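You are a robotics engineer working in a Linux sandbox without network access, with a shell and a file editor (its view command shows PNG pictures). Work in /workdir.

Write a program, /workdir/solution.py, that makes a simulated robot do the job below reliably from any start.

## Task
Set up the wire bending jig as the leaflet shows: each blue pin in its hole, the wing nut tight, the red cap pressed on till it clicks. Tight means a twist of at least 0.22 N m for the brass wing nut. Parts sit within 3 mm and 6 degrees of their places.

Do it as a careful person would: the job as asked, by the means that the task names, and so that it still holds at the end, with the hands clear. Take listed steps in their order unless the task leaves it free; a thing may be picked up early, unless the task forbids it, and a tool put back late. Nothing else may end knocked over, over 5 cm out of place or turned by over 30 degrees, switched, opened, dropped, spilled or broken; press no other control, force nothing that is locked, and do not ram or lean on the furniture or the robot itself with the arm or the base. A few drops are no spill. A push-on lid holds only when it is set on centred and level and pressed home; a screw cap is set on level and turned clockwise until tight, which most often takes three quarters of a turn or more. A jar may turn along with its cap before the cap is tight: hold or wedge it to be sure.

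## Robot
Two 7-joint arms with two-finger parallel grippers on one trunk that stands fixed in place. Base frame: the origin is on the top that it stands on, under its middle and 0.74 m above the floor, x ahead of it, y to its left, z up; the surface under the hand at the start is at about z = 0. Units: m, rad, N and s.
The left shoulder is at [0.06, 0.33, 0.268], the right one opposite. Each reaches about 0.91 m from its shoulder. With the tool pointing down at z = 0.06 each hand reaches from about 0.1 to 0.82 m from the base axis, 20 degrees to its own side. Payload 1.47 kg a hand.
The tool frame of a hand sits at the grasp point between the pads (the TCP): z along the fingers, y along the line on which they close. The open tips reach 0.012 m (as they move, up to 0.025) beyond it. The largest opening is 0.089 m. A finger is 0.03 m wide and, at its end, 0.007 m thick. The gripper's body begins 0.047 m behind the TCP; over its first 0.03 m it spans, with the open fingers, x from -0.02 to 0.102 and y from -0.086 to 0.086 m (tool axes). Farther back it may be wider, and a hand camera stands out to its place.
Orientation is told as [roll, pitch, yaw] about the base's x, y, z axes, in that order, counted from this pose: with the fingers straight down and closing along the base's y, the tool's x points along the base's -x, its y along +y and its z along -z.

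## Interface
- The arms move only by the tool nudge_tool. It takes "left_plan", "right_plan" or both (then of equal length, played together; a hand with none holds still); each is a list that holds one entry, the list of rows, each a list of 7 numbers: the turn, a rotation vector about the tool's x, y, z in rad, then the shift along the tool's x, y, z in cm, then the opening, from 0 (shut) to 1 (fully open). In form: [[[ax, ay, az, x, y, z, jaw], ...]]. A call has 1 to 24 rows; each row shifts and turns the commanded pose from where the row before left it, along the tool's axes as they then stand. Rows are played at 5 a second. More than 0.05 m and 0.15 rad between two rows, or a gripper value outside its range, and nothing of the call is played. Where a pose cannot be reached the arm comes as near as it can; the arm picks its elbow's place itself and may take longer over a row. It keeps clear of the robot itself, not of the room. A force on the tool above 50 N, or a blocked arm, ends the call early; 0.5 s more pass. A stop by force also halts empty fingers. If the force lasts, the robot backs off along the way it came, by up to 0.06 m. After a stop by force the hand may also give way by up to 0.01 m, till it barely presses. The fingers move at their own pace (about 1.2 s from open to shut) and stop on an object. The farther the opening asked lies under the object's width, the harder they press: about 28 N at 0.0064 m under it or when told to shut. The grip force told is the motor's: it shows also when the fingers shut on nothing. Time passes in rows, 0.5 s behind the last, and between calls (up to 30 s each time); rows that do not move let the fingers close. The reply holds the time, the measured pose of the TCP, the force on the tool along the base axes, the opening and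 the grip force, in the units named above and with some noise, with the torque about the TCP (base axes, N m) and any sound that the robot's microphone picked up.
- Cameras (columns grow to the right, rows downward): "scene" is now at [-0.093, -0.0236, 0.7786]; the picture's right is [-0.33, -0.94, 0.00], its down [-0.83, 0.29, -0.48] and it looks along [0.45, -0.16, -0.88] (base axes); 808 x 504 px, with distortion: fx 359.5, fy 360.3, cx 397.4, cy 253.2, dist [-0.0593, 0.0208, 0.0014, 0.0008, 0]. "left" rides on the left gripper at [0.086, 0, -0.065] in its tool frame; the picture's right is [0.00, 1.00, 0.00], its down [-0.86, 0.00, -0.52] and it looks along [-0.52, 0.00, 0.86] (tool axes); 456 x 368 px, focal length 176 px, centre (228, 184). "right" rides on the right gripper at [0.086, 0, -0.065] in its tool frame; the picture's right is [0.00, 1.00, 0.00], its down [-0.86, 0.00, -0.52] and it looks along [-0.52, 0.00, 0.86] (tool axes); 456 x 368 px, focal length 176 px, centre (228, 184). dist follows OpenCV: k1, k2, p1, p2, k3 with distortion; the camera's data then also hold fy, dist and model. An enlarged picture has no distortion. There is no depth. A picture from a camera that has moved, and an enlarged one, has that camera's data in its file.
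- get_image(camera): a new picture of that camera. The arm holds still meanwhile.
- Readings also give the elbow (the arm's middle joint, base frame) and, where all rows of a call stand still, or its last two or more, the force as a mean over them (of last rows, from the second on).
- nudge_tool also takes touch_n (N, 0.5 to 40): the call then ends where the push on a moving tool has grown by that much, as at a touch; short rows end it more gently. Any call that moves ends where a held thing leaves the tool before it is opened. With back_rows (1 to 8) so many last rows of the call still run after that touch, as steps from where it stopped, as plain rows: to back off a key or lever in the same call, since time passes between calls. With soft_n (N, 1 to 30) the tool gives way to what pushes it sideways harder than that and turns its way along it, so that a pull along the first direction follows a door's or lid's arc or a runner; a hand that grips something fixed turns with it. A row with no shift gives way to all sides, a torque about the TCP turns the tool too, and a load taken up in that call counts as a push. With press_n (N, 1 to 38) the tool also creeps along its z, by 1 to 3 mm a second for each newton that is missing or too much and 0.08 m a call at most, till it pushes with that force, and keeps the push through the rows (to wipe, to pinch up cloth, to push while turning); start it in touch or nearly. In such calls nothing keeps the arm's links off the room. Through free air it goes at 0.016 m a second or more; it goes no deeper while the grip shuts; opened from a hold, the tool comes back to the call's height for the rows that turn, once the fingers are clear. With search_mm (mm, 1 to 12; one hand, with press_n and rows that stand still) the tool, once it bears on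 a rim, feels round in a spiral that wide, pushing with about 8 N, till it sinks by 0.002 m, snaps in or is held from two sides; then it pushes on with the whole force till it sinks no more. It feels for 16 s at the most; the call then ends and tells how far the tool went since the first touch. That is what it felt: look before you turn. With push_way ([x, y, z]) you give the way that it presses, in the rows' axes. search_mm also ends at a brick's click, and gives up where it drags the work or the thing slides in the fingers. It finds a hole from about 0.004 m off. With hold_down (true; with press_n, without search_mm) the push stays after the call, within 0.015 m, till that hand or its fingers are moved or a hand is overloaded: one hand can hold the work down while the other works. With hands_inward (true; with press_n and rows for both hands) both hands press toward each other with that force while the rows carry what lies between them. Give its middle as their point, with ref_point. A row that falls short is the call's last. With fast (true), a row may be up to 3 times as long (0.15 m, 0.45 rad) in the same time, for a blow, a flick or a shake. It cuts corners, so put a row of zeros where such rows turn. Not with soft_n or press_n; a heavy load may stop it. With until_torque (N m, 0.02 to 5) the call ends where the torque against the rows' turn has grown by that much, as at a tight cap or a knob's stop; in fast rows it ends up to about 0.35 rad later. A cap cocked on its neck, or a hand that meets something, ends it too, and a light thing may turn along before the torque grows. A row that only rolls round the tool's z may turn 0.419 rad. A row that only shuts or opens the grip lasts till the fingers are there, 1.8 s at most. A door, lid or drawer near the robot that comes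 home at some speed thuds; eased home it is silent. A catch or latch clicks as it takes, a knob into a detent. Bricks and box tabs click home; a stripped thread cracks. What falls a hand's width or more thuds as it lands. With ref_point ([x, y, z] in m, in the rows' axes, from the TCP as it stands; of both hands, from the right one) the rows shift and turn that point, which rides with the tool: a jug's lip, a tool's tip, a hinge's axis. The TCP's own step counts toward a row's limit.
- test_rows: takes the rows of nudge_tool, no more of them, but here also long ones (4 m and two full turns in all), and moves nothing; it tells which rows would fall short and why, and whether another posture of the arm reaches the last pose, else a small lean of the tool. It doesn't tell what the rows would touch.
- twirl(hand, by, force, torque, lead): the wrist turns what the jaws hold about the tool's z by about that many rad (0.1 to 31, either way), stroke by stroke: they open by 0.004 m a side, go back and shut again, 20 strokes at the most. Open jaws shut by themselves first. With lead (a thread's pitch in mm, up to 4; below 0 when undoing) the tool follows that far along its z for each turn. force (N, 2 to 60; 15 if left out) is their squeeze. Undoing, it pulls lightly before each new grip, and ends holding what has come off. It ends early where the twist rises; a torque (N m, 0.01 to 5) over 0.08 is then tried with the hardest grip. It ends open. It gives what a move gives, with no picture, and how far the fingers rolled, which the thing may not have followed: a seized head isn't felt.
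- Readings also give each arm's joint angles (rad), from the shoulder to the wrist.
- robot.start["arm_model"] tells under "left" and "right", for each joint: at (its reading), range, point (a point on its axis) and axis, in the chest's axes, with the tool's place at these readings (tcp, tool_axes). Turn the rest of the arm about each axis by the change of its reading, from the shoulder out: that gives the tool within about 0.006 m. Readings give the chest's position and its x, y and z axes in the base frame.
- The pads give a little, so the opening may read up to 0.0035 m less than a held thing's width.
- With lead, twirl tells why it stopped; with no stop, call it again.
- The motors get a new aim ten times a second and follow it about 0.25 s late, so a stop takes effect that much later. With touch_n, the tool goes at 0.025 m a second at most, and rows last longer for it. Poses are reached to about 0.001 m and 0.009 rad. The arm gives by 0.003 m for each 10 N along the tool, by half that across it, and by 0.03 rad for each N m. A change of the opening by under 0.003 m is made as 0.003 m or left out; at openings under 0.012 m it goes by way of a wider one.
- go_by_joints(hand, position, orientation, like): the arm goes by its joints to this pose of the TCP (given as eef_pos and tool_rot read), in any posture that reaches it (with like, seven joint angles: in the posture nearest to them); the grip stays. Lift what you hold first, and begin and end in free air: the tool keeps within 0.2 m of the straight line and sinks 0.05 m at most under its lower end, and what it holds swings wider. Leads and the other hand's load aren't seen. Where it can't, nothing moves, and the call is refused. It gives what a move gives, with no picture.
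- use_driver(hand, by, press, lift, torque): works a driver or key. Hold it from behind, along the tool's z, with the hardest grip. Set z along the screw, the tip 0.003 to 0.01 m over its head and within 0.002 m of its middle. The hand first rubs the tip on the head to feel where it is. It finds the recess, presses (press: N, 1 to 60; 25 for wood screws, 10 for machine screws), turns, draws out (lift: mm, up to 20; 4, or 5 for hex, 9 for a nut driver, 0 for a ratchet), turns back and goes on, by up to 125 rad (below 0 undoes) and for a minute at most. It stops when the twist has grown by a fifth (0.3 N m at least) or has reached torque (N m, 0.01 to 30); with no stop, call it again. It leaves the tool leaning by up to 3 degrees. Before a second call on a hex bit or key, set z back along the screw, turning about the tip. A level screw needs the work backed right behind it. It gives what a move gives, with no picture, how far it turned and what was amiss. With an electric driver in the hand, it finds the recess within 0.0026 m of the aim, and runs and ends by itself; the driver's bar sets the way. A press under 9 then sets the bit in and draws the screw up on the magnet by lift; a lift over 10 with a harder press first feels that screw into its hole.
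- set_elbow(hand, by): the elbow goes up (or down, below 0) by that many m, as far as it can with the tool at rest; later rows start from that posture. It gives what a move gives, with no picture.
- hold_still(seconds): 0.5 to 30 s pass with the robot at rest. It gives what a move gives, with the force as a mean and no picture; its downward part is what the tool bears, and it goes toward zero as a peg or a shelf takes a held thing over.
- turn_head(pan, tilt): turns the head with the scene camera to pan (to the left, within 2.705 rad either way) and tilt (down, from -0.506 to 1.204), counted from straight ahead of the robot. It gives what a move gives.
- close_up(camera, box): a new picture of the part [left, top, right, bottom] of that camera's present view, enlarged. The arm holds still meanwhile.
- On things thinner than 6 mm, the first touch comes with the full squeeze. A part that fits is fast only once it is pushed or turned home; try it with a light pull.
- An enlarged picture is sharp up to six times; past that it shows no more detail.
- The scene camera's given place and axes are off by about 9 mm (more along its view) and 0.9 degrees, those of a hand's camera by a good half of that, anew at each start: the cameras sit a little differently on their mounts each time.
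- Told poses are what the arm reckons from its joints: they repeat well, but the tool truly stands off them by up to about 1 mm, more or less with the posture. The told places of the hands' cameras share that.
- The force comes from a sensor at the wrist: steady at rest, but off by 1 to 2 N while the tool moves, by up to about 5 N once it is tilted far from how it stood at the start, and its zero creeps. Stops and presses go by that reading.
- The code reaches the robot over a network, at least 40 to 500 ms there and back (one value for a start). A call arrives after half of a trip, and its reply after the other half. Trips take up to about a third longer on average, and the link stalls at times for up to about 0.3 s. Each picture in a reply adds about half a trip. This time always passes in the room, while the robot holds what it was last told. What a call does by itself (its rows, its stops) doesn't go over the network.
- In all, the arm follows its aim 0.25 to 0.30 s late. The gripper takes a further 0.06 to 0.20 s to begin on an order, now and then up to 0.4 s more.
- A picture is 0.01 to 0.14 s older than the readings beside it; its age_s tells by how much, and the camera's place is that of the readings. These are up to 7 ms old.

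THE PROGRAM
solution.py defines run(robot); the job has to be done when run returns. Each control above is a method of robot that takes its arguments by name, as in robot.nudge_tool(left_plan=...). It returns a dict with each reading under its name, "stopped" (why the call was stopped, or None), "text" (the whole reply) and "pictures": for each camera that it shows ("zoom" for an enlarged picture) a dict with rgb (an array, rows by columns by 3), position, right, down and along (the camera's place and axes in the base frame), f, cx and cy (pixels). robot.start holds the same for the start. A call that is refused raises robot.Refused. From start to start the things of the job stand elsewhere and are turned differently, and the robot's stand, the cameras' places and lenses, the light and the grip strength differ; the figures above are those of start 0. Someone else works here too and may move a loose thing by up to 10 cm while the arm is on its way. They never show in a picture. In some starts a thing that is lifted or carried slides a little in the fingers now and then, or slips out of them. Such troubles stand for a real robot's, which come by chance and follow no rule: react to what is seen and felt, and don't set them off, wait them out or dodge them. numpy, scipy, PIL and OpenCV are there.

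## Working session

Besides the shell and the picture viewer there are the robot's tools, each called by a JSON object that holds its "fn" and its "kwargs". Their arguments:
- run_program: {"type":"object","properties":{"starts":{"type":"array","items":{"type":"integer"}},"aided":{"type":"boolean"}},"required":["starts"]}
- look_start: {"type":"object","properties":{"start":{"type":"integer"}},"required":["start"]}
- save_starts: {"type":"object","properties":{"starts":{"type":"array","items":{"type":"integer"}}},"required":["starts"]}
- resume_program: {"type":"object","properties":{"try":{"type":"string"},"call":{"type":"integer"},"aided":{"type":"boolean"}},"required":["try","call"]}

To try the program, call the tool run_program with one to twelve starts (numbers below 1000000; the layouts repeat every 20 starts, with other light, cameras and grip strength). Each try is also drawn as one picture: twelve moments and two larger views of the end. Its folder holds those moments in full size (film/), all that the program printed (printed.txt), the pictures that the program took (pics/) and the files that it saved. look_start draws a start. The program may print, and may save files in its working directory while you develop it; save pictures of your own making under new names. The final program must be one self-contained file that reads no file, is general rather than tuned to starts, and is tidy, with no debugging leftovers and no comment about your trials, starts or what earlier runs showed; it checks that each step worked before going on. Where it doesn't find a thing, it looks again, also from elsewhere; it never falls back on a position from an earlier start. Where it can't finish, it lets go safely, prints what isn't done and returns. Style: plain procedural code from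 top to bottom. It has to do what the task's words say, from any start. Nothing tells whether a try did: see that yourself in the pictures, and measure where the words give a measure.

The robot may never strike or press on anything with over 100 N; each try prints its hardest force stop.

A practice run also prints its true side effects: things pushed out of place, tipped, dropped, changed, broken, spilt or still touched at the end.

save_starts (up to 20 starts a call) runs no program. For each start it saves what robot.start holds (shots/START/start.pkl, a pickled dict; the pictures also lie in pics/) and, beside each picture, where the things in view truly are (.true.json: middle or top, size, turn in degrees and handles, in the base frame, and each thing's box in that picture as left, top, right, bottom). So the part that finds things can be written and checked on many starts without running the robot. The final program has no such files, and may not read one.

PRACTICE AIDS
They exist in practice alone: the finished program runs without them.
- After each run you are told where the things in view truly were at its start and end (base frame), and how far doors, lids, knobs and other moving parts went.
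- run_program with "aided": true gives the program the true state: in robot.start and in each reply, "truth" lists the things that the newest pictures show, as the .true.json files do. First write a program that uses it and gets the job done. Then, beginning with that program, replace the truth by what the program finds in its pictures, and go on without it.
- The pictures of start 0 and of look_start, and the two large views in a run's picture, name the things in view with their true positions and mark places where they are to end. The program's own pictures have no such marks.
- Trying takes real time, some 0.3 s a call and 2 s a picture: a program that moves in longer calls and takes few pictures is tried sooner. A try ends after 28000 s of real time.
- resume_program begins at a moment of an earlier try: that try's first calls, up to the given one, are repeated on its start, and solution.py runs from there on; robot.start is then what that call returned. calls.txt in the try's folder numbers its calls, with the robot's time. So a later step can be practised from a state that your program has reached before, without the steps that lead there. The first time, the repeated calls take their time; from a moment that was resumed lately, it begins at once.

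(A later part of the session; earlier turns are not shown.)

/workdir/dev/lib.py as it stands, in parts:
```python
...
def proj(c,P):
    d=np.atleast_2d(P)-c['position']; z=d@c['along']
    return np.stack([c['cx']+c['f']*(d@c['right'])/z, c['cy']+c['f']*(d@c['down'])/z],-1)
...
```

View /workdir/pics/a.png

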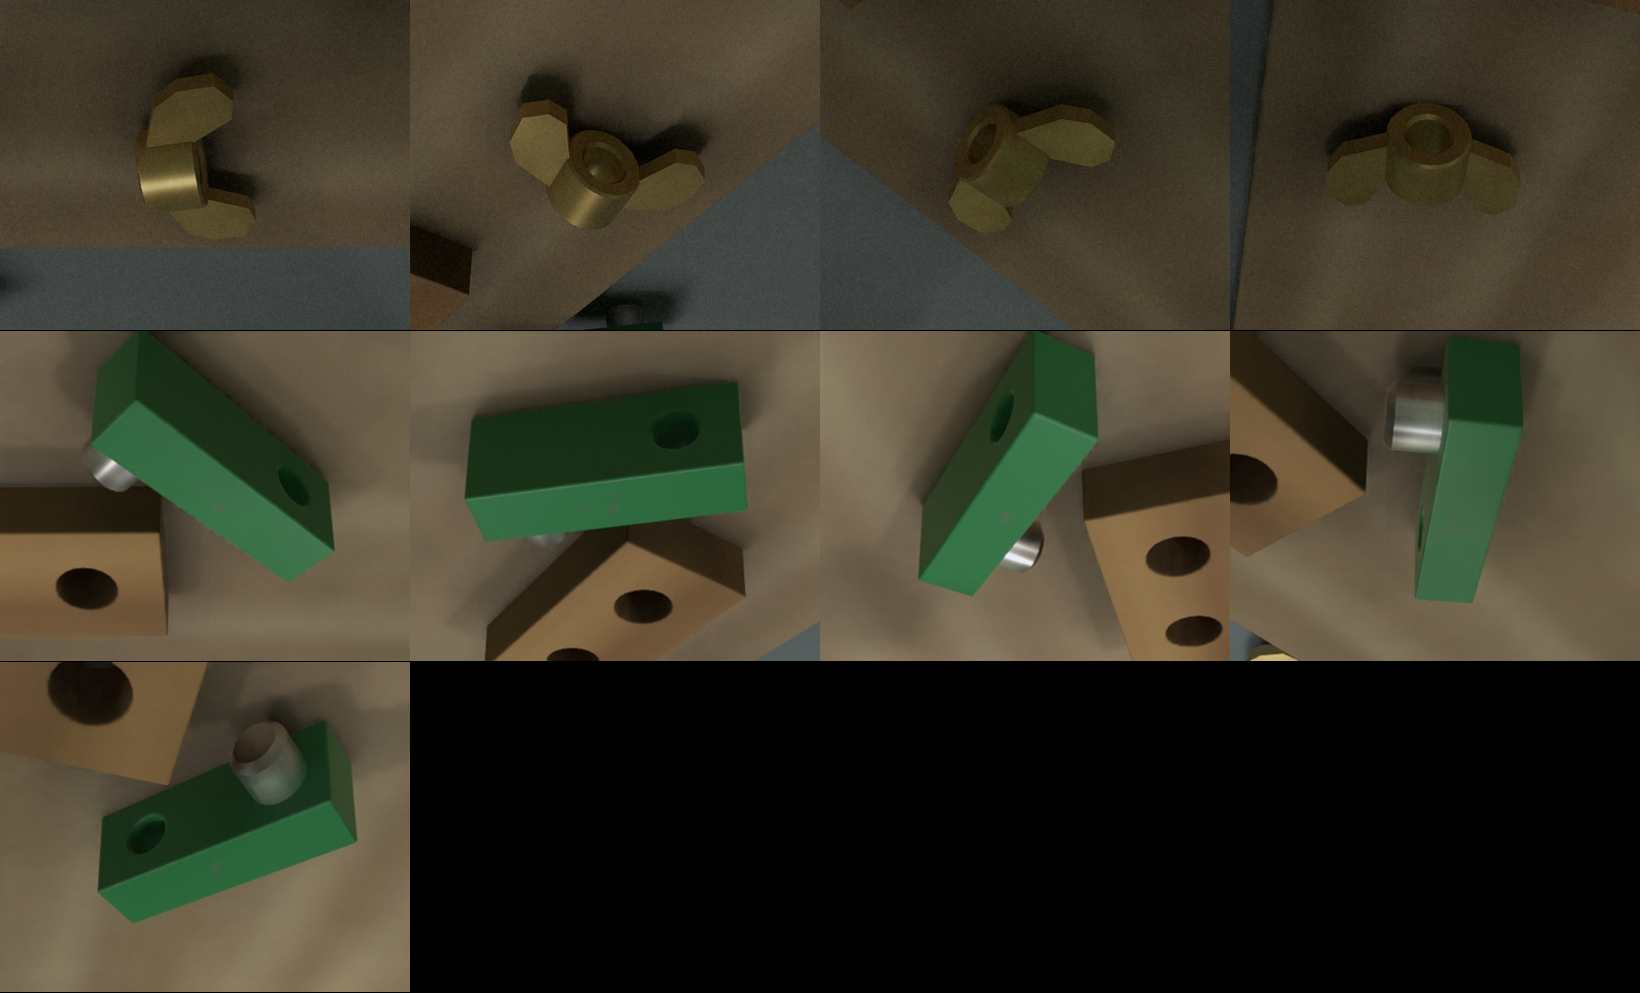

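View /workdir/pics/b.png

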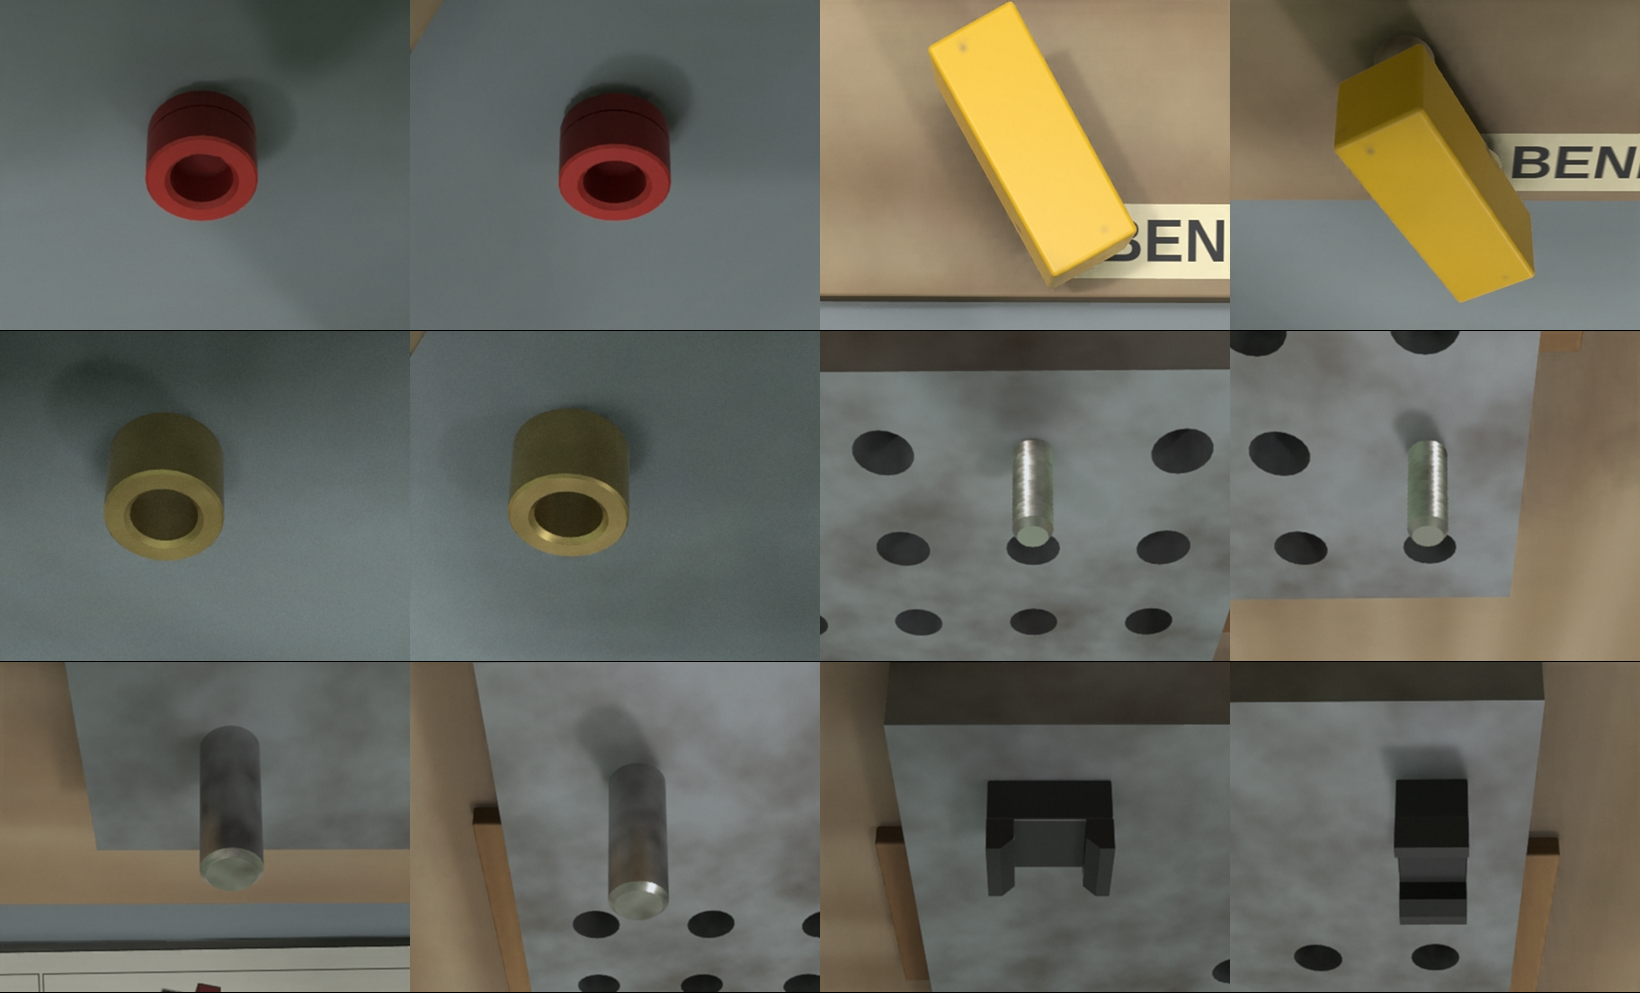

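View /workdir/pics/c.png

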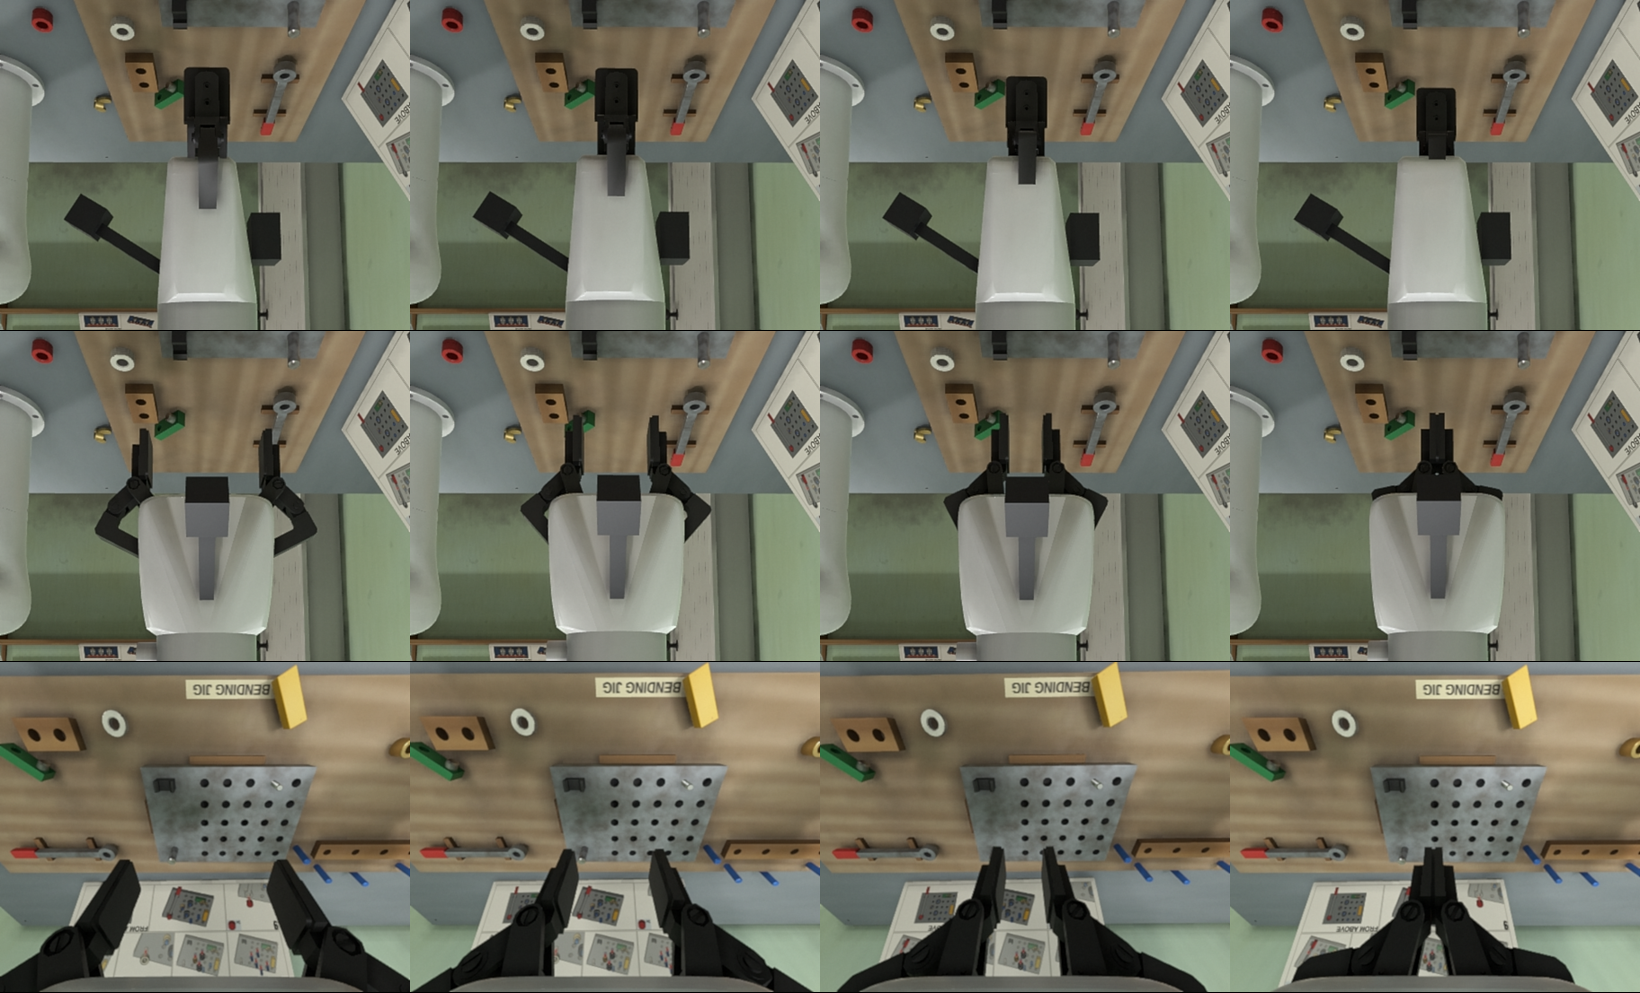

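```bash
cd /workdir
cat > dev/v_geom.py <<'E'
import numpy as np
import cv2
from scipy.optimize import least_squares
from scipy.spatial import ConvexHull, cKDTree
from scipy.spatial.transform import Rotation

MM = 0.001
UP = np.array([0.0, 0.0, 1.0])


# ---------------------------------------------------------------- poses

def turn(vector):
    return Rotation.from_rotvec(vector).as_matrix()


def turn_of(matrix):
    return Rotation.from_matrix(matrix).as_rotvec()


def about(axis, angle):
    return turn(np.eye(3)["xyz".index(axis)] * angle)


def pose(place=(0, 0, 0), axes=np.eye(3)):
    frame = np.eye(4)
    frame[:3, :3], frame[:3, 3] = axes, place
    return frame


def inverse(frame):
    return pose(-frame[:3, :3].T @ frame[:3, 3], frame[:3, :3].T)


def apply(frame, points):
    return np.asarray(points) @ frame[:3, :3].T + frame[:3, 3]


def shifted(frame, by):
    return pose(frame[:3, 3] + by, frame[:3, :3])


def unit(vector):
    return vector / np.maximum(np.linalg.norm(vector, axis=-1, keepdims=True), 1e-12)


def angle_between(a, b):
    return float(np.arccos(np.clip(unit(a) @ unit(b), -1, 1)))


def sphere_points(count):
    index = np.arange(count) + 0.5
    z, around = 1 - 2 * index / count, np.pi * (1 + 5 ** 0.5) * index
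    return np.c_[np.sqrt(1 - z * z) * np.cos(around), np.sqrt(1 - z * z) * np.sin(around), z]


# ---------------------------------------------------------------- shapes (sizes in mm)

def box(xs, ys, zs, bevel=0.0):
    corners = []
    for full in range(3):
        spans = [(a, b) if i == full else (a + bevel, b - bevel) for i, (a, b) in enumerate((xs, ys, zs))]
        corners += [(x, y, z) for x in spans[0] for y in spans[1] for z in spans[2]]
    return np.array(corners, float) * MM


def circle(radius, z, x=0.0, y=0.0, count=32):
    around = np.arange(count) * 2 * np.pi / count
    return np.c_[x + radius * np.cos(around), y + radius * np.sin(around), np.full(count, z)] * MM


def rod(radius, low, high, bevel=0.0, x=0.0, y=0.0):
    levels = [(radius - bevel, low), (radius, low + bevel), (radius, high - bevel), (radius - bevel, high)]
    return np.vstack([circle(r, z, x, y) for r, z in levels])


def shape(solids, bores=(), plain=(), spacing=1.5):
    """Edge samples of a union of convex solids. A bore is (radius, z, x, y, facing, solid);
    the solids listed in plain lack the part's colour."""
    rows, planes = [], []
    for number, corners in enumerate(solids):
        hull = ConvexHull(corners)
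        planes.append(np.unique(hull.equations.round(7), axis=0))
        for face, others in enumerate(hull.neighbors):
            for opposite, other in enumerate(others):
                n1, n2 = hull.equations[face, :3], hull.equations[other, :3]
                if other < face or n1 @ n2 > 0.9999:
                    continue
                a, b = corners[np.delete(hull.simplices[face], opposite)]
                length = np.linalg.norm(b - a)
                count = max(1, round(length / (spacing * MM)))
                rows += [[*(a + (b - a) * (k + 0.5) / count), *unit(b - a), *n1, *n2,
                          n1 @ n2 < 0.8, number, length / count] for k in range(count)]
    for radius, z, x, y, facing, number in bores:
        for point in circle(radius, z, x, y, 20):
            along = unit(np.cross(UP, point - np.array([x, y, z]) * MM))
            rows.append([*point, *along, *(UP * facing), *(UP * facing), True, number, radius * MM * np.pi / 10])
    rows = np.array(rows, float)
    owner = rows[:, 13].astype(int)
    return dict(solids=solids, planes=planes, plain=plain, at=rows[:, 0:3], along=rows[:, 3:6], n1=rows[:, 6:9],
                n2=rows[:, 9:12], sharp=rows[:, 12] > 0, owner=owner, length=rows[:, 14],
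                painted=~np.isin(owner, plain), radius=np.linalg.norm(np.vstack(solids), axis=1).max())


def ray_spans(planes, points, directions):
    """Where each ray enters and leaves a convex solid, shrunk a trifle."""
    depth = points @ planes[:, :3].T + planes[:, 3] + 0.05 * MM
    rate = directions @ planes[:, :3].T
    reach = -depth / np.where(np.abs(rate) < 1e-9, 1e-9, rate)
    return np.where(rate <= -1e-9, reach, -9).max(1), np.where(rate > -1e-9, reach, 9).min(1)


def visible_edges(model, eye):
    """The edge samples seen from eye, and which of them border on the background."""
    toward = unit(eye - model["at"])
    front1, front2 = (model["n1"] * toward).sum(1) > 0, (model["n2"] * toward).sum(1) > 0
    index = np.flatnonzero((front1 != front2) | (front1 & model["sharp"]))
    seen, outline = np.ones(len(index), bool), (front1 != front2)[index]
    for number, planes in enumerate(model["planes"] if len(model["planes"]) > 1 else []):
        enter, leave = ray_spans(planes, model["at"][index], toward[index])
        hit = (enter < leave) & (model["owner"][index] != number)
        seen &= ~(hit & (leave > 0))
        outline &= ~hit
    return index[seen], outline[seen]
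E
cat > dev/v_pic.py <<'E'


# ---------------------------------------------------------------- pictures

def make_view(picture, mount, balance):
    """A picture with its corrected camera; tones are log brightness and two log colour ratios."""
    told = pose(picture["position"], Rotation.from_matrix(
        np.array([picture["right"], picture["down"], picture["along"]]).T).as_matrix())
    logs = np.log(cv2.GaussianBlur(picture["rgb"].astype(np.float32), (0, 0), 0.8) + 10)
    tones = np.dstack([logs.mean(2), logs[..., 0] - logs[..., 1] - balance[0], logs[..., 2] - logs[..., 1] - balance[1]])
    return dict(told=told, camera=told @ mount, f=picture["f"], centre=np.array([picture["cx"], picture["cy"]]) - PIXEL_SHIFT,
                tones=tones.astype(np.float32), rgb=picture["rgb"], blockers=[])


def project(view, points):
    local = apply(inverse(view["camera"]), points)
    return view["centre"] + view["f"] * local[..., :2] / np.maximum(local[..., 2:], 1e-3)


def rays(view, pixels):
    flat = (np.asarray(pixels, float) - view["centre"]) / view["f"]
    return unit(np.concatenate([flat, np.ones(flat.shape[:-1] + (1,))], -1)) @ view["camera"][:3, :3].T


def on_level(view, pixel, height):
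    eye, ray = view["camera"][:3, 3], rays(view, pixel)
    return eye + ray * (height - eye[2]) / ray[..., 2:]


def sample(image, pixels):
    pixels = pixels.astype(np.float32)
    return cv2.remap(image, pixels[..., 0], pixels[..., 1], cv2.INTER_LINEAR, borderMode=cv2.BORDER_REPLICATE)


def in_frame(view, pixels, margin=2):
    rows, columns = view["tones"].shape[:2]
    return ((pixels > margin) & (pixels < np.array([columns, rows]) - 1 - margin)).all(-1)


def unblocked(view, points):
    """Which points no known solid hides in this view."""
    free = np.ones(len(points), bool)
    for frame, planes in view["blockers"]:
        local = apply(inverse(frame), points)
        enter, leave = ray_spans(planes, local, apply(inverse(frame), view["camera"][:3, 3]) - local)
        free &= ~((enter < leave) & (leave > 0) & (enter < 1))
    return free


def ramp(values, low, high):
    return np.clip((values - low) / (high - low), 0, 1)


def paint_map(view, paint):
    """How much each pixel looks like that paint, from 0 to 1."""
    if paint not in view:
        view[paint] = paint_of(view["tones"], paint).astype(np.float32)
    return view[paint]


def paint_of(tones, paint):
    light, red, blue = cv2.split(cv2.GaussianBlur(tones, (0, 0), 0.7))
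    if paint == "blue":
        return ramp(blue - red, 0.4, 0.7) * ramp(blue, 0.1, 0.25)
    if paint == "green":
        return ramp(-red - 0.5 * blue, 0.25, 0.45) * ramp(-blue, -0.05, 0.05)
    if paint == "red":
        return ramp(red + 0.8 * blue, 0.25, 0.5) * ramp(red, 0.3, 0.5)
    if paint == "yellow":
        return ramp(-blue - 1.3 * red, 0.25, 0.5) * ramp(red, -0.1, 0.0)
    if paint == "brass":
        return ramp(-blue - 1.3 * red, 0.12, 0.3) * ramp(red, -0.1, 0.0)
    around = np.median(light)
    neutral = ramp(np.hypot(red, blue), 0.3, 0.15)
    if paint == "white":
        return ramp(light - around, 0.05, 0.4) * neutral
    if paint == "black":
        return ramp(around - light, 0.0, 0.6) * neutral
    return neutral


# ---------------------------------------------------------------- fitting a shape to pictures

def edge_matches(model, frame, view, reach):
    """For each visible edge sample the best picture edge within reach (m) along its normal."""
    eye = view["camera"][:3, 3]
    index, outline = visible_edges(model, apply(inverse(frame), eye))
    points = apply(frame, model["at"][index])
    pixels = project(view, points)
    tangent = project(view, points + MM * model["along"][index] @ frame[:3, :3].T) - pixels
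    scale = view["f"] / max(apply(inverse(view["camera"]), frame[:3, 3])[2], 0.05)
    size = np.linalg.norm(tangent, axis=1) / (scale * MM) * model["length"][index] / MM
    tangent = unit(tangent)
    normal = tangent[:, ::-1] * [1, -1]
    outward = project(view, points + MM * (model["n1"][index] + model["n2"][index]) @ frame[:3, :3].T) - pixels
    normal *= np.where((normal * outward).sum(1) < 0, -1, 1)[:, None]
    keep = in_frame(view, pixels) & unblocked(view, points)
    if keep.sum() < 4:
        return None
    index, outline, points, pixels, tangent, normal, size = (a[keep] for a in (index, outline, points, pixels, tangent, normal, size))
    step = max(0.5, reach * scale / 10)
    gap = int(np.ceil(1.2 / step))
    count = int(np.ceil(reach * scale / step)) + 1
    offsets = np.arange(-count - gap, count + gap + 1) * step
    line = pixels[:, None] + offsets[None, :, None] * normal[:, None]
    spread = [tangent[:, None] * k * min(2.0, 0.4 * MM * scale) for k in (-1, 0, 1)]
    profile = sum(sample(view["tones"], line + s) for s in spread) / 3
    change = (profile[:, 2 * gap:] - profile[:, :-2 * gap]) * np.array([1.0, 1.3, 1.3], np.float32)
    strength = np.linalg.norm(change, axis=2)
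    if "paint" in model:
        painted = sum(sample(paint_map(view, model["paint"]), line + s) for s in spread) / 3
        drop = painted[:, :-2 * gap] - painted[:, 2 * gap:]
        beyond = painted[:, 2 * gap:]
        border = (outline & model["painted"][index])[:, None]
        strength = np.where(border, strength * (1 + np.clip(2 * drop, -0.7, 1.0)) * (1 - 0.5 * np.minimum(beyond, painted[:, :-2 * gap])), strength)
    offsets = offsets[gap:-gap]
    peak = (strength[:, 1:-1] >= strength[:, :-2]) & (strength[:, 1:-1] > strength[:, 2:])
    merit = np.where(peak, np.sqrt(strength[:, 1:-1]), 0) * np.exp(-(offsets[1:-1] / (reach * scale)) ** 2)
    best = merit.argmax(1) + 1
    rows = np.arange(len(best))
    before, top, after = strength[rows, best - 1], strength[rows, best], strength[rows, best + 1]
    offset = offsets[best] + step * np.clip(0.5 * (before - after) / np.minimum(before - 2 * top + after, -1e-9), -1, 1)
    clarity = np.where(merit.max(1) > 0, ramp(top, 0.02, 0.12), 0)
    return dict(points=points, normal=normal, pixels=pixels, offset=offset, clarity=clarity, scale=scale,
                weight=size * np.where(outline, 1.0, 0.7))


def refine(model, frame, views, reaches=(3, 2, 1.4, 1, 0.7, 0.5, 0.5), hold=None):
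    """Pull a pose onto the picture edges. hold is (pose, tolerances of turn and shift along the base axes)."""
    for reach in reaches:
        slopes, misses, weights = [], [], []
        for view in views:
            match = edge_matches(model, frame, view, reach * MM)
            if match is None:
                continue
            local = apply(inverse(view["camera"]), match["points"])
            push = np.c_[match["normal"], -(match["normal"] * local[:, :2]).sum(1) / local[:, 2]] * view["f"] / local[:, 2:]
            push = push @ view["camera"][:3, :3].T / match["scale"]
            slopes.append(np.c_[np.cross(match["points"] - frame[:3, 3], push), push])
            misses.append(match["offset"] / match["scale"])
            weights.append(match["weight"] * match["clarity"])
        if not slopes:
            return frame
        slopes, misses, weights = np.vstack(slopes), np.concatenate(misses), np.concatenate(weights)
        noise = 0.35 * reach * MM
        stiffness, pull = np.diag(1 / np.array([0.3] * 3 + [0.01] * 3) ** 2), np.zeros(6)
        if hold is not None:
            firm = np.diag(1 / np.asarray(hold[1]) ** 2)
            stiffness = stiffness + firm
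            pull = firm @ np.r_[turn_of(hold[0][:3, :3] @ frame[:3, :3].T), hold[0][:3, 3] - frame[:3, 3]]
        move = np.zeros(6)
        for _ in range(4):
            trust = 0.2 * weights / (1 + ((misses - slopes @ move) / noise) ** 2) / noise ** 2
            move = np.linalg.solve(slopes.T @ (slopes * trust[:, None]) + stiffness, slopes.T @ (trust * misses) + pull)
        frame = pose(frame[:3, 3] + move[3:], turn(move[:3]) @ frame[:3, :3])
    return frame


def silhouette(model, frame, view, painted_only=False):
    mask = np.zeros(view["tones"].shape[:2], np.uint8)
    for number, corners in enumerate(model["solids"]):
        if not (painted_only and number in model["plain"]):
            outline = cv2.convexHull((project(view, apply(frame, corners)).clip(-2000, 2000) * 16).astype(np.int32))
            cv2.fillConvexPoly(mask, outline, 1, shift=4)
    return mask > 0


def agreement(model, frame, views):
    """The share of a shape's edges that the pictures bear out, and their length in mm."""
    found = total = 0.0
    for view in views:
        match = edge_matches(model, frame, view, 0.6 * MM)
        if match is not None:
            near = np.exp(-(match["offset"] / max(0.35 * MM * match["scale"], 1.0)) ** 2)
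            found += (match["weight"] * match["clarity"] * near).sum()
            total += match["weight"].sum()
    return found / max(total, 20.0), total


def top_view(view, centre, half, step):
    """The picture spread on the level of centre: rows run along x, columns along y."""
    xs, ys = (centre[i] + np.arange(-half[i], half[i], step) for i in (0, 1))
    points = np.dstack([*np.meshgrid(xs, ys, indexing="ij"), np.full((len(xs), len(ys)), centre[2])])
    pixels = project(view, points)
    return sample(view["tones"], pixels), in_frame(view, pixels), points


def spot_plate(view, centre, half, yaws):
    """The plate's pose where its pattern of dark holes fits best, and how well."""
    tones, inside, points = top_view(view, centre, half, 2 * MM)
    light = tones[..., 0]
    dark = np.clip(cv2.medianBlur(cv2.GaussianBlur(light, (0, 0), 5), 5) - cv2.GaussianBlur(light, (0, 0), 1.5), -0.2, 0.2) * inside
    best = (-1, None)
    for yaw in yaws:
        kernel = np.zeros((141, 141), np.float32)
        for places, value in ((HOLES, 1.0), (BLANKS, -0.5)):
            cells = np.round(places @ about("z", yaw).T / (2 * MM)).astype(int) + 70
            kernel[cells[:, 0], cells[:, 1]] = value
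        score = cv2.filter2D(dark.astype(np.float32), -1, kernel, borderType=cv2.BORDER_CONSTANT) / (0.2 * len(HOLES))
        if score.max() > best[0]:
            best = (score.max(), pose(points[np.unravel_index(score.argmax(), score.shape)], about("z", yaw)))
    return best
E
cat > dev/t_cal.py <<'E'
import sys,pickle; sys.path.insert(0,'/workdir/dev')
exec(open('/workdir/dev/v_geom.py').read()); exec(open('/workdir/dev/v_pic.py').read())
np.set_printoptions(precision=3,suppress=True,linewidth=150)
PIXEL_SHIFT=0.5
Y0=87
def hole(r,c): return np.array([60-30*r,Y0-30*c,0])*MM
HOLES=np.array([hole(r,c) for r in range(5) for c in range(5) if (r,c)!=(4,1)])
BLANKS=np.array([hole(r+.5,c+.5) for r in range(4) for c in range(4)]+[hole(r,5) for r in range(5)])
def load(run):
    st,log=pickle.load(open(run+'/log.pkl','rb')); idx=pickle.load(open(run+'/idx.pkl','rb'))
    return st,log,idx
def draw(model,frame,view,scale=2,img=None):
    if img is None: img=cv2.resize(view['rgb'],None,fx=scale,fy=scale,interpolation=cv2.INTER_CUBIC)
    i,o=visible_edges(model,apply(inverse(frame),view['camera'][:3,3]))
    P=apply(frame,model['at'][i]); k=unblocked(view,P)
    for p,oo in zip(project(view,P)[k],o[k]):
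        cv2.circle(img,tuple(int(v) for v in np.clip((p+.5)*scale-.5,-999,9999)*16),12,(255,0,255) if oo else (0,255,255),-1,cv2.LINE_AA,4)
    return img
if __name__=='__main__':
  for run in ['runs/007_start11','runs/008_start5','runs/008_start7']:
    st,log,idx=load(run)
    c=np.array([t for t in st['truth'] if 'plate' in t['name']][0]['centre']); c[2]=0.034
    for h in ('left','right'):
        V=[make_view(log[i][2]['pictures']['zoom'],np.eye(4),(0,0)) for hh,n,i in idx if hh==h and n=='plate']
        M=shape([box((-80,80),(-110,110),(-20,0))],[(6.3,0,p[0]/MM,p[1]/MM,1,0) for p in HOLES],spacing=1000)
        obs=[]
        for v in V:
            s,F=spot_plate(v,c+[0.01,0.01,0],(0.14,0.16),np.radians([-2,0,2]))
            F=refine(M,F,[v],(5,4,3,2,1.4,1,.7,.7))
            obs.append(project(v,apply(F,HOLES)))
            if h=='left' and run[-1]=='1': print(round(s,2),(F[:3,3]-c)/MM,np.degrees(turn_of(F[:3,:3])),agreement(M,F,[v]))
        def res(x):
            mount=pose(x[3:6],turn(x[:3])); F=pose(c+x[6:9],about('z',x[9])); out=[]
            for v,o in zip(V,obs):
                w=dict(v,camera=v['told']@mount,f=v['f']*(1+x[10]*FREE))
                out.append(((project(w,apply(F,HOLES))-o)*in_frame(v,o)[:,None]).ravel())
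            return np.concatenate(out)
        for FREE in (0,1):
            r=least_squares(res,np.zeros(11)); x=r.x
            print(run,h,len(V),'rot',np.degrees(x[:3]),'t',x[3:6]/MM,'plate',x[6:9]/MM,round(np.degrees(x[9]),3),'f',round(x[10],4),'rms',r.fun.std().round(2))
E
python3 dev/t_cal.py
```

```text
1.18 [ 2.837  7.523 -6.834] [-6.367  2.943 -0.219] (np.float64(0.7476045655332956), np.float64(1442.240104541158))
1.25 [10.703  6.551 -7.614] [-2.874 -0.321 -1.151] (np.float64(0.7693702972793578), np.float64(1615.1213373451485))
1.23 [-6.773  9.855 -5.162] [-4.019  2.716 -0.125] (np.float64(0.6776160120010477), np.float64(1175.6006803777138))
1.2 [ 3.669 -5.896 -4.298] [ 0.568 -3.619 -0.171] (np.float64(0.6108089026630136), np.float64(1325.911802517027))
1.22 [-11.104  -2.05   -0.264] [ 2.399 -7.937 -2.924] (np.float64(0.4767593756937543), np.float64(1669.2679099578854))
1.18 [ -3.297  -1.862 -10.199] [-4.452 -2.964 -0.081] (np.float64(0.6565693092569588), np.float64(1432.791746200045))
1.16 [-5.331  2.259 -0.334] [5.771 0.472 0.88 ] (np.float64(0.5960277565138963), np.float64(1417.9974468328635))
runs/007_start11 left 7 rot [-1.994 -1.723  6.936] t [ -5.023  -9.693 -15.741] plate [-1.712  1.797  5.644] -7.526 f 0.0 rms 2.38
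runs/007_start11 left 7 rot [-2.009 -1.733  6.913] t [ -5.028  -9.622 -13.798] plate [-1.727  1.797  5.753] -7.503 f -0.0098 rms 2.38
runs/007_start11 right 8 rot [-0.598 -0.021  0.321] t [-2.041 -2.327  5.205] plate [1.057 3.306 1.529] -0.456 f 0.0 rms 1.54
runs/007_start11 right 8 rot [-0.644 -0.041  0.25 ] t [-1.888 -2.274  9.713] plate [1.019 3.309 1.867] -0.392 f -0.0245 rms 1.52
runs/008_start5 left 7 rot [-0.369  0.891  0.664] t [-4.79  -0.685  2.878] plate [0.538 2.829 0.327] -0.616 f 0.0 rms 0.74
runs/008_start5 left 7 rot [-0.372  0.9    0.605] t [-4.736 -0.653  3.873] plate [0.526 2.829 0.385] -0.556 f -0.0053 rms 0.74
runs/008_start5 right 8 rot [ 0.236 -0.661  2.588] t [0.28  3.076 4.101] plate [-0.417  2.328  0.879] -2.417 f 0.0 rms 1.11
runs/008_start5 right 8 rot [ 0.216 -0.652  2.509] t [0.326 3.056 5.739] plate [-0.434  2.329  0.995] -2.338 f -0.0088 rms 1.11
runs/008_start7 left 8 rot [ 0.116 -2.1    3.039] t [12.716 -0.536 11.86 ] plate [1.346 1.968 0.793] -3.69 f 0.0 rms 1.52
runs/008_start7 left 8 rot [ 0.012 -2.014  2.832] t [12.491 -0.851 16.152] plate [1.305 1.984 1.053] -3.476 f -0.0236 rms 1.5
runs/008_start7 right 8 rot [-0.377 -0.644  2.331] t [ 2.051 -0.125 -0.98 ] plate [-1.864  3.635  1.812] -2.582 f 0.0 rms 2.18
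runs/008_start7 right 8 rot [-0.333 -0.65   2.48 ] t [ 1.92  -0.056 -3.69 ] plate [-1.836  3.635  1.643] -2.724 f 0.0142 rms 2.17
```

```bash
cd /workdir; cat >> dev/v_pic.py <<'E'


def find_holes(view, plate, holes, reach):
    """The numbers of the holes whose rims show within reach (m) of their expected places, and their pixels."""
    step, count = 0.25 * MM, int((HOLE_RADIUS + 2 * MM + reach) / (0.25 * MM))
    ticks = np.arange(-count, count + 1) * step
    patch = np.dstack([*np.meshgrid(ticks, ticks, indexing="ij"), np.zeros((len(ticks),) * 2)])
    rim = np.linalg.norm(patch, axis=2)
    ring = np.exp(-((rim - HOLE_RADIUS) / step) ** 2)
    kernels = [(ring * patch[..., i] / np.maximum(rim, step) / ring.sum()).astype(np.float32) for i in (0, 1)]
    numbers, pixels = [], []
    for number, hole in enumerate(holes):
        border = apply(plate, hole + circle(HOLE_RADIUS / MM + 1, 0, count=8))
        if not (in_frame(view, project(view, border)).all() and unblocked(view, border).all()):
            continue
        light = cv2.GaussianBlur(sample(view["tones"][..., 0], project(view, apply(plate, hole + patch))), (0, 0), 1.0)
        slopes = np.gradient(light)
        soften = np.hypot(*slopes) + 0.03
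        score = sum(cv2.filter2D(s / soften, -1, k) for s, k in zip(slopes, kernels)) * (rim < reach)
        i, j = np.unravel_index(score.argmax(), score.shape)
        if score[i, j] > 0.3 and rim[i, j] < reach - 2 * step:
            top = np.maximum(score[i - 2:i + 3, j - 2:j + 3] - 0.8 * score[i, j], 0)
            middle = (patch[i - 2:i + 3, j - 2:j + 3] * top[..., None]).sum((0, 1)) / top.sum()
            numbers.append(number)
            pixels.append(project(view, apply(plate, hole + middle)))
    return numbers, np.array(pixels).reshape(-1, 2)


def fit_holes(view, plate, holes, pixels):
    def misses(x):
        return (project(view, apply(plate @ pose(x[3:], turn(x[:3])), holes)) - pixels).ravel()
    x = least_squares(misses, np.zeros(6), loss="soft_l1", f_scale=0.3).x
    return plate @ pose(x[3:], turn(x[:3]))
E
cat > dev/t_cal2.py <<'E'
exec(open('/workdir/dev/t_cal.py').read().split("if __name__")[0])
HOLE_RADIUS=6.35*MM
CAL={}
for run in ['runs/007_start11','runs/008_start5','runs/008_start7']:
    st,log,idx=load(run)
    c=np.array([t for t in st['truth'] if 'plate' in t['name']][0]['centre']); c[2]=0.034
    for h in ('left','right'):
        V=[make_view(log[i][2]['pictures']['zoom'],np.eye(4),(0,0)) for hh,n,i in idx if hh==h and n=='plate']
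        obs=[]
        for v in V:
            s,F=spot_plate(v,c+[0.01,0.01,0],(0.14,0.16),np.radians([-2,0,2]))
            for reach in (7,2.5):
                n,px=find_holes(v,F,HOLES,reach*MM); F=fit_holes(v,F,HOLES[n],px)
            obs.append((n,px))
            if h=='left' and run[-1]=='1': print(round(s,2),len(n),(F[:3,3]-c)/MM,np.degrees(turn_of(F[:3,:3])),(project(v,apply(F,HOLES[n]))-px).std())
        def res(x):
            mount=pose(x[3:6],turn(x[:3])); F=pose(c+x[6:9],about('z',x[9])); out=[]
            for v,(n,o) in zip(V,obs):
                w=dict(v,camera=v['told']@mount,f=v['f']*(1+x[10]*(FREE&1)))
                out.append(((project(w,apply(F,HOLES[n]*(1+x[11]*(FREE//2))))-o)).ravel())
            return np.concatenate(out)
        for FREE in (3,0):
            r=least_squares(res,np.zeros(12)); x=r.x
            print(run[-4:],h,len(V),'rot',np.degrees(x[:3]),'t',x[3:6]/MM,'plate',x[6:9]/MM,round(np.degrees(x[9]),3),'f,s',x[10:12],'rms',r.fun.std().round(2))
        CAL[run,h]=(pose(x[3:6],turn(x[:3])),pose(c+x[6:9],about('z',x[9])))
pickle.dump(CAL,open('dev/cal.pkl','wb'))
E
time python3 dev/t_cal2.py
```

```text
1.18 24 [  2.977   7.079 -13.058] [-0.316 -0.297 -0.011] 0.007641550756644929
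1.25 24 [10.898  6.935 -8.037] [-0.297 -0.293 -0.232] 0.005347445392617997
1.23 24 [ -6.431  11.062 -11.545] [ 0.332 -0.356 -0.157] 0.005680192176431691
1.2 24 [  3.471  -6.476 -11.322] [-0.318  0.276 -0.134] 0.008970787923587463
1.22 24 [-10.171  -2.285 -11.374] [ 0.284  0.343 -0.19 ] 0.009620733028539507
1.18 24 [ -2.943  -1.936 -13.844] [0.32  0.235 0.189] 0.007866322196803532
1.16 24 [ -6.626   3.786 -13.92 ] [ 0.198 -0.295  0.006] 0.013445493455999664
rt11 left 7 rot [ 0.278  0.562 -0.216] t [ -6.768  -0.106 -13.745] plate [-1.531  2.369  1.88 ] 0.333 f,s [ 0.002 -0.009] rms 0.27
rt11 left 7 rot [ 0.279  0.55  -0.173] t [ -6.82    0.502 -15.478] plate [-1.534  2.392  1.924] 0.29 f,s [0. 0.] rms 0.27
rt11 right 8 rot [-0.243  0.006 -0.746] t [-0.641 -1.972  9.477] plate [0.993 3.434 2.447] 0.612 f,s [-0.    -0.015] rms 0.23
rt11 right 8 rot [-0.228 -0.013 -0.641] t [-0.696 -0.862  6.106] plate [1.005 3.487 2.478] 0.506 f,s [0. 0.] rms 0.23
art5 left 7 rot [0.009 0.367 0.102] t [-2.101  1.428  1.04 ] plate [0.58  2.87  1.054] -0.335 f,s [0.001 0.011] rms 0.15
art5 left 7 rot [-0.004  0.382  0.02 ] t [-2.033  0.625  3.553] plate [0.569 2.841 1.036] -0.253 f,s [0. 0.] rms 0.15
art5 right 8 rot [-0.08   0.102 -0.268] t [0.96  2.155 3.183] plate [-0.564  2.687  1.501] 0.487 f,s [-0.004  0.005] rms 0.21
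art5 right 8 rot [-0.067  0.109 -0.286] t [0.946 1.798 3.703] plate [-0.563  2.665  1.454] 0.506 f,s [0. 0.] rms 0.21
art7 left 8 rot [ 0.292  0.091 -0.813] t [ 9.714  0.415 10.207] plate [0.799 1.851 1.192] 0.445 f,s [-0.004  0.027] rms 0.25
art7 left 8 rot [ 0.289  0.141 -1.022] t [ 9.506 -1.494 15.086] plate [0.779 1.781 1.113] 0.66 f,s [0. 0.] rms 0.26
art7 right 8 rot [-0.216 -0.103  0.192] t [ 3.037  2.309 -6.368] plate [-1.284  3.937  2.125] -0.151 f,s [-0.006  0.012] rms 0.21
art7 right 8 rot [-0.212 -0.091  0.149] t [ 3.006  1.406 -4.686] plate [-1.283  3.896  2.02 ] -0.107 f,s [0. 0.] rms 0.22
real	0m10.465s
user	0m9.587s
sys	0m0.456s
```

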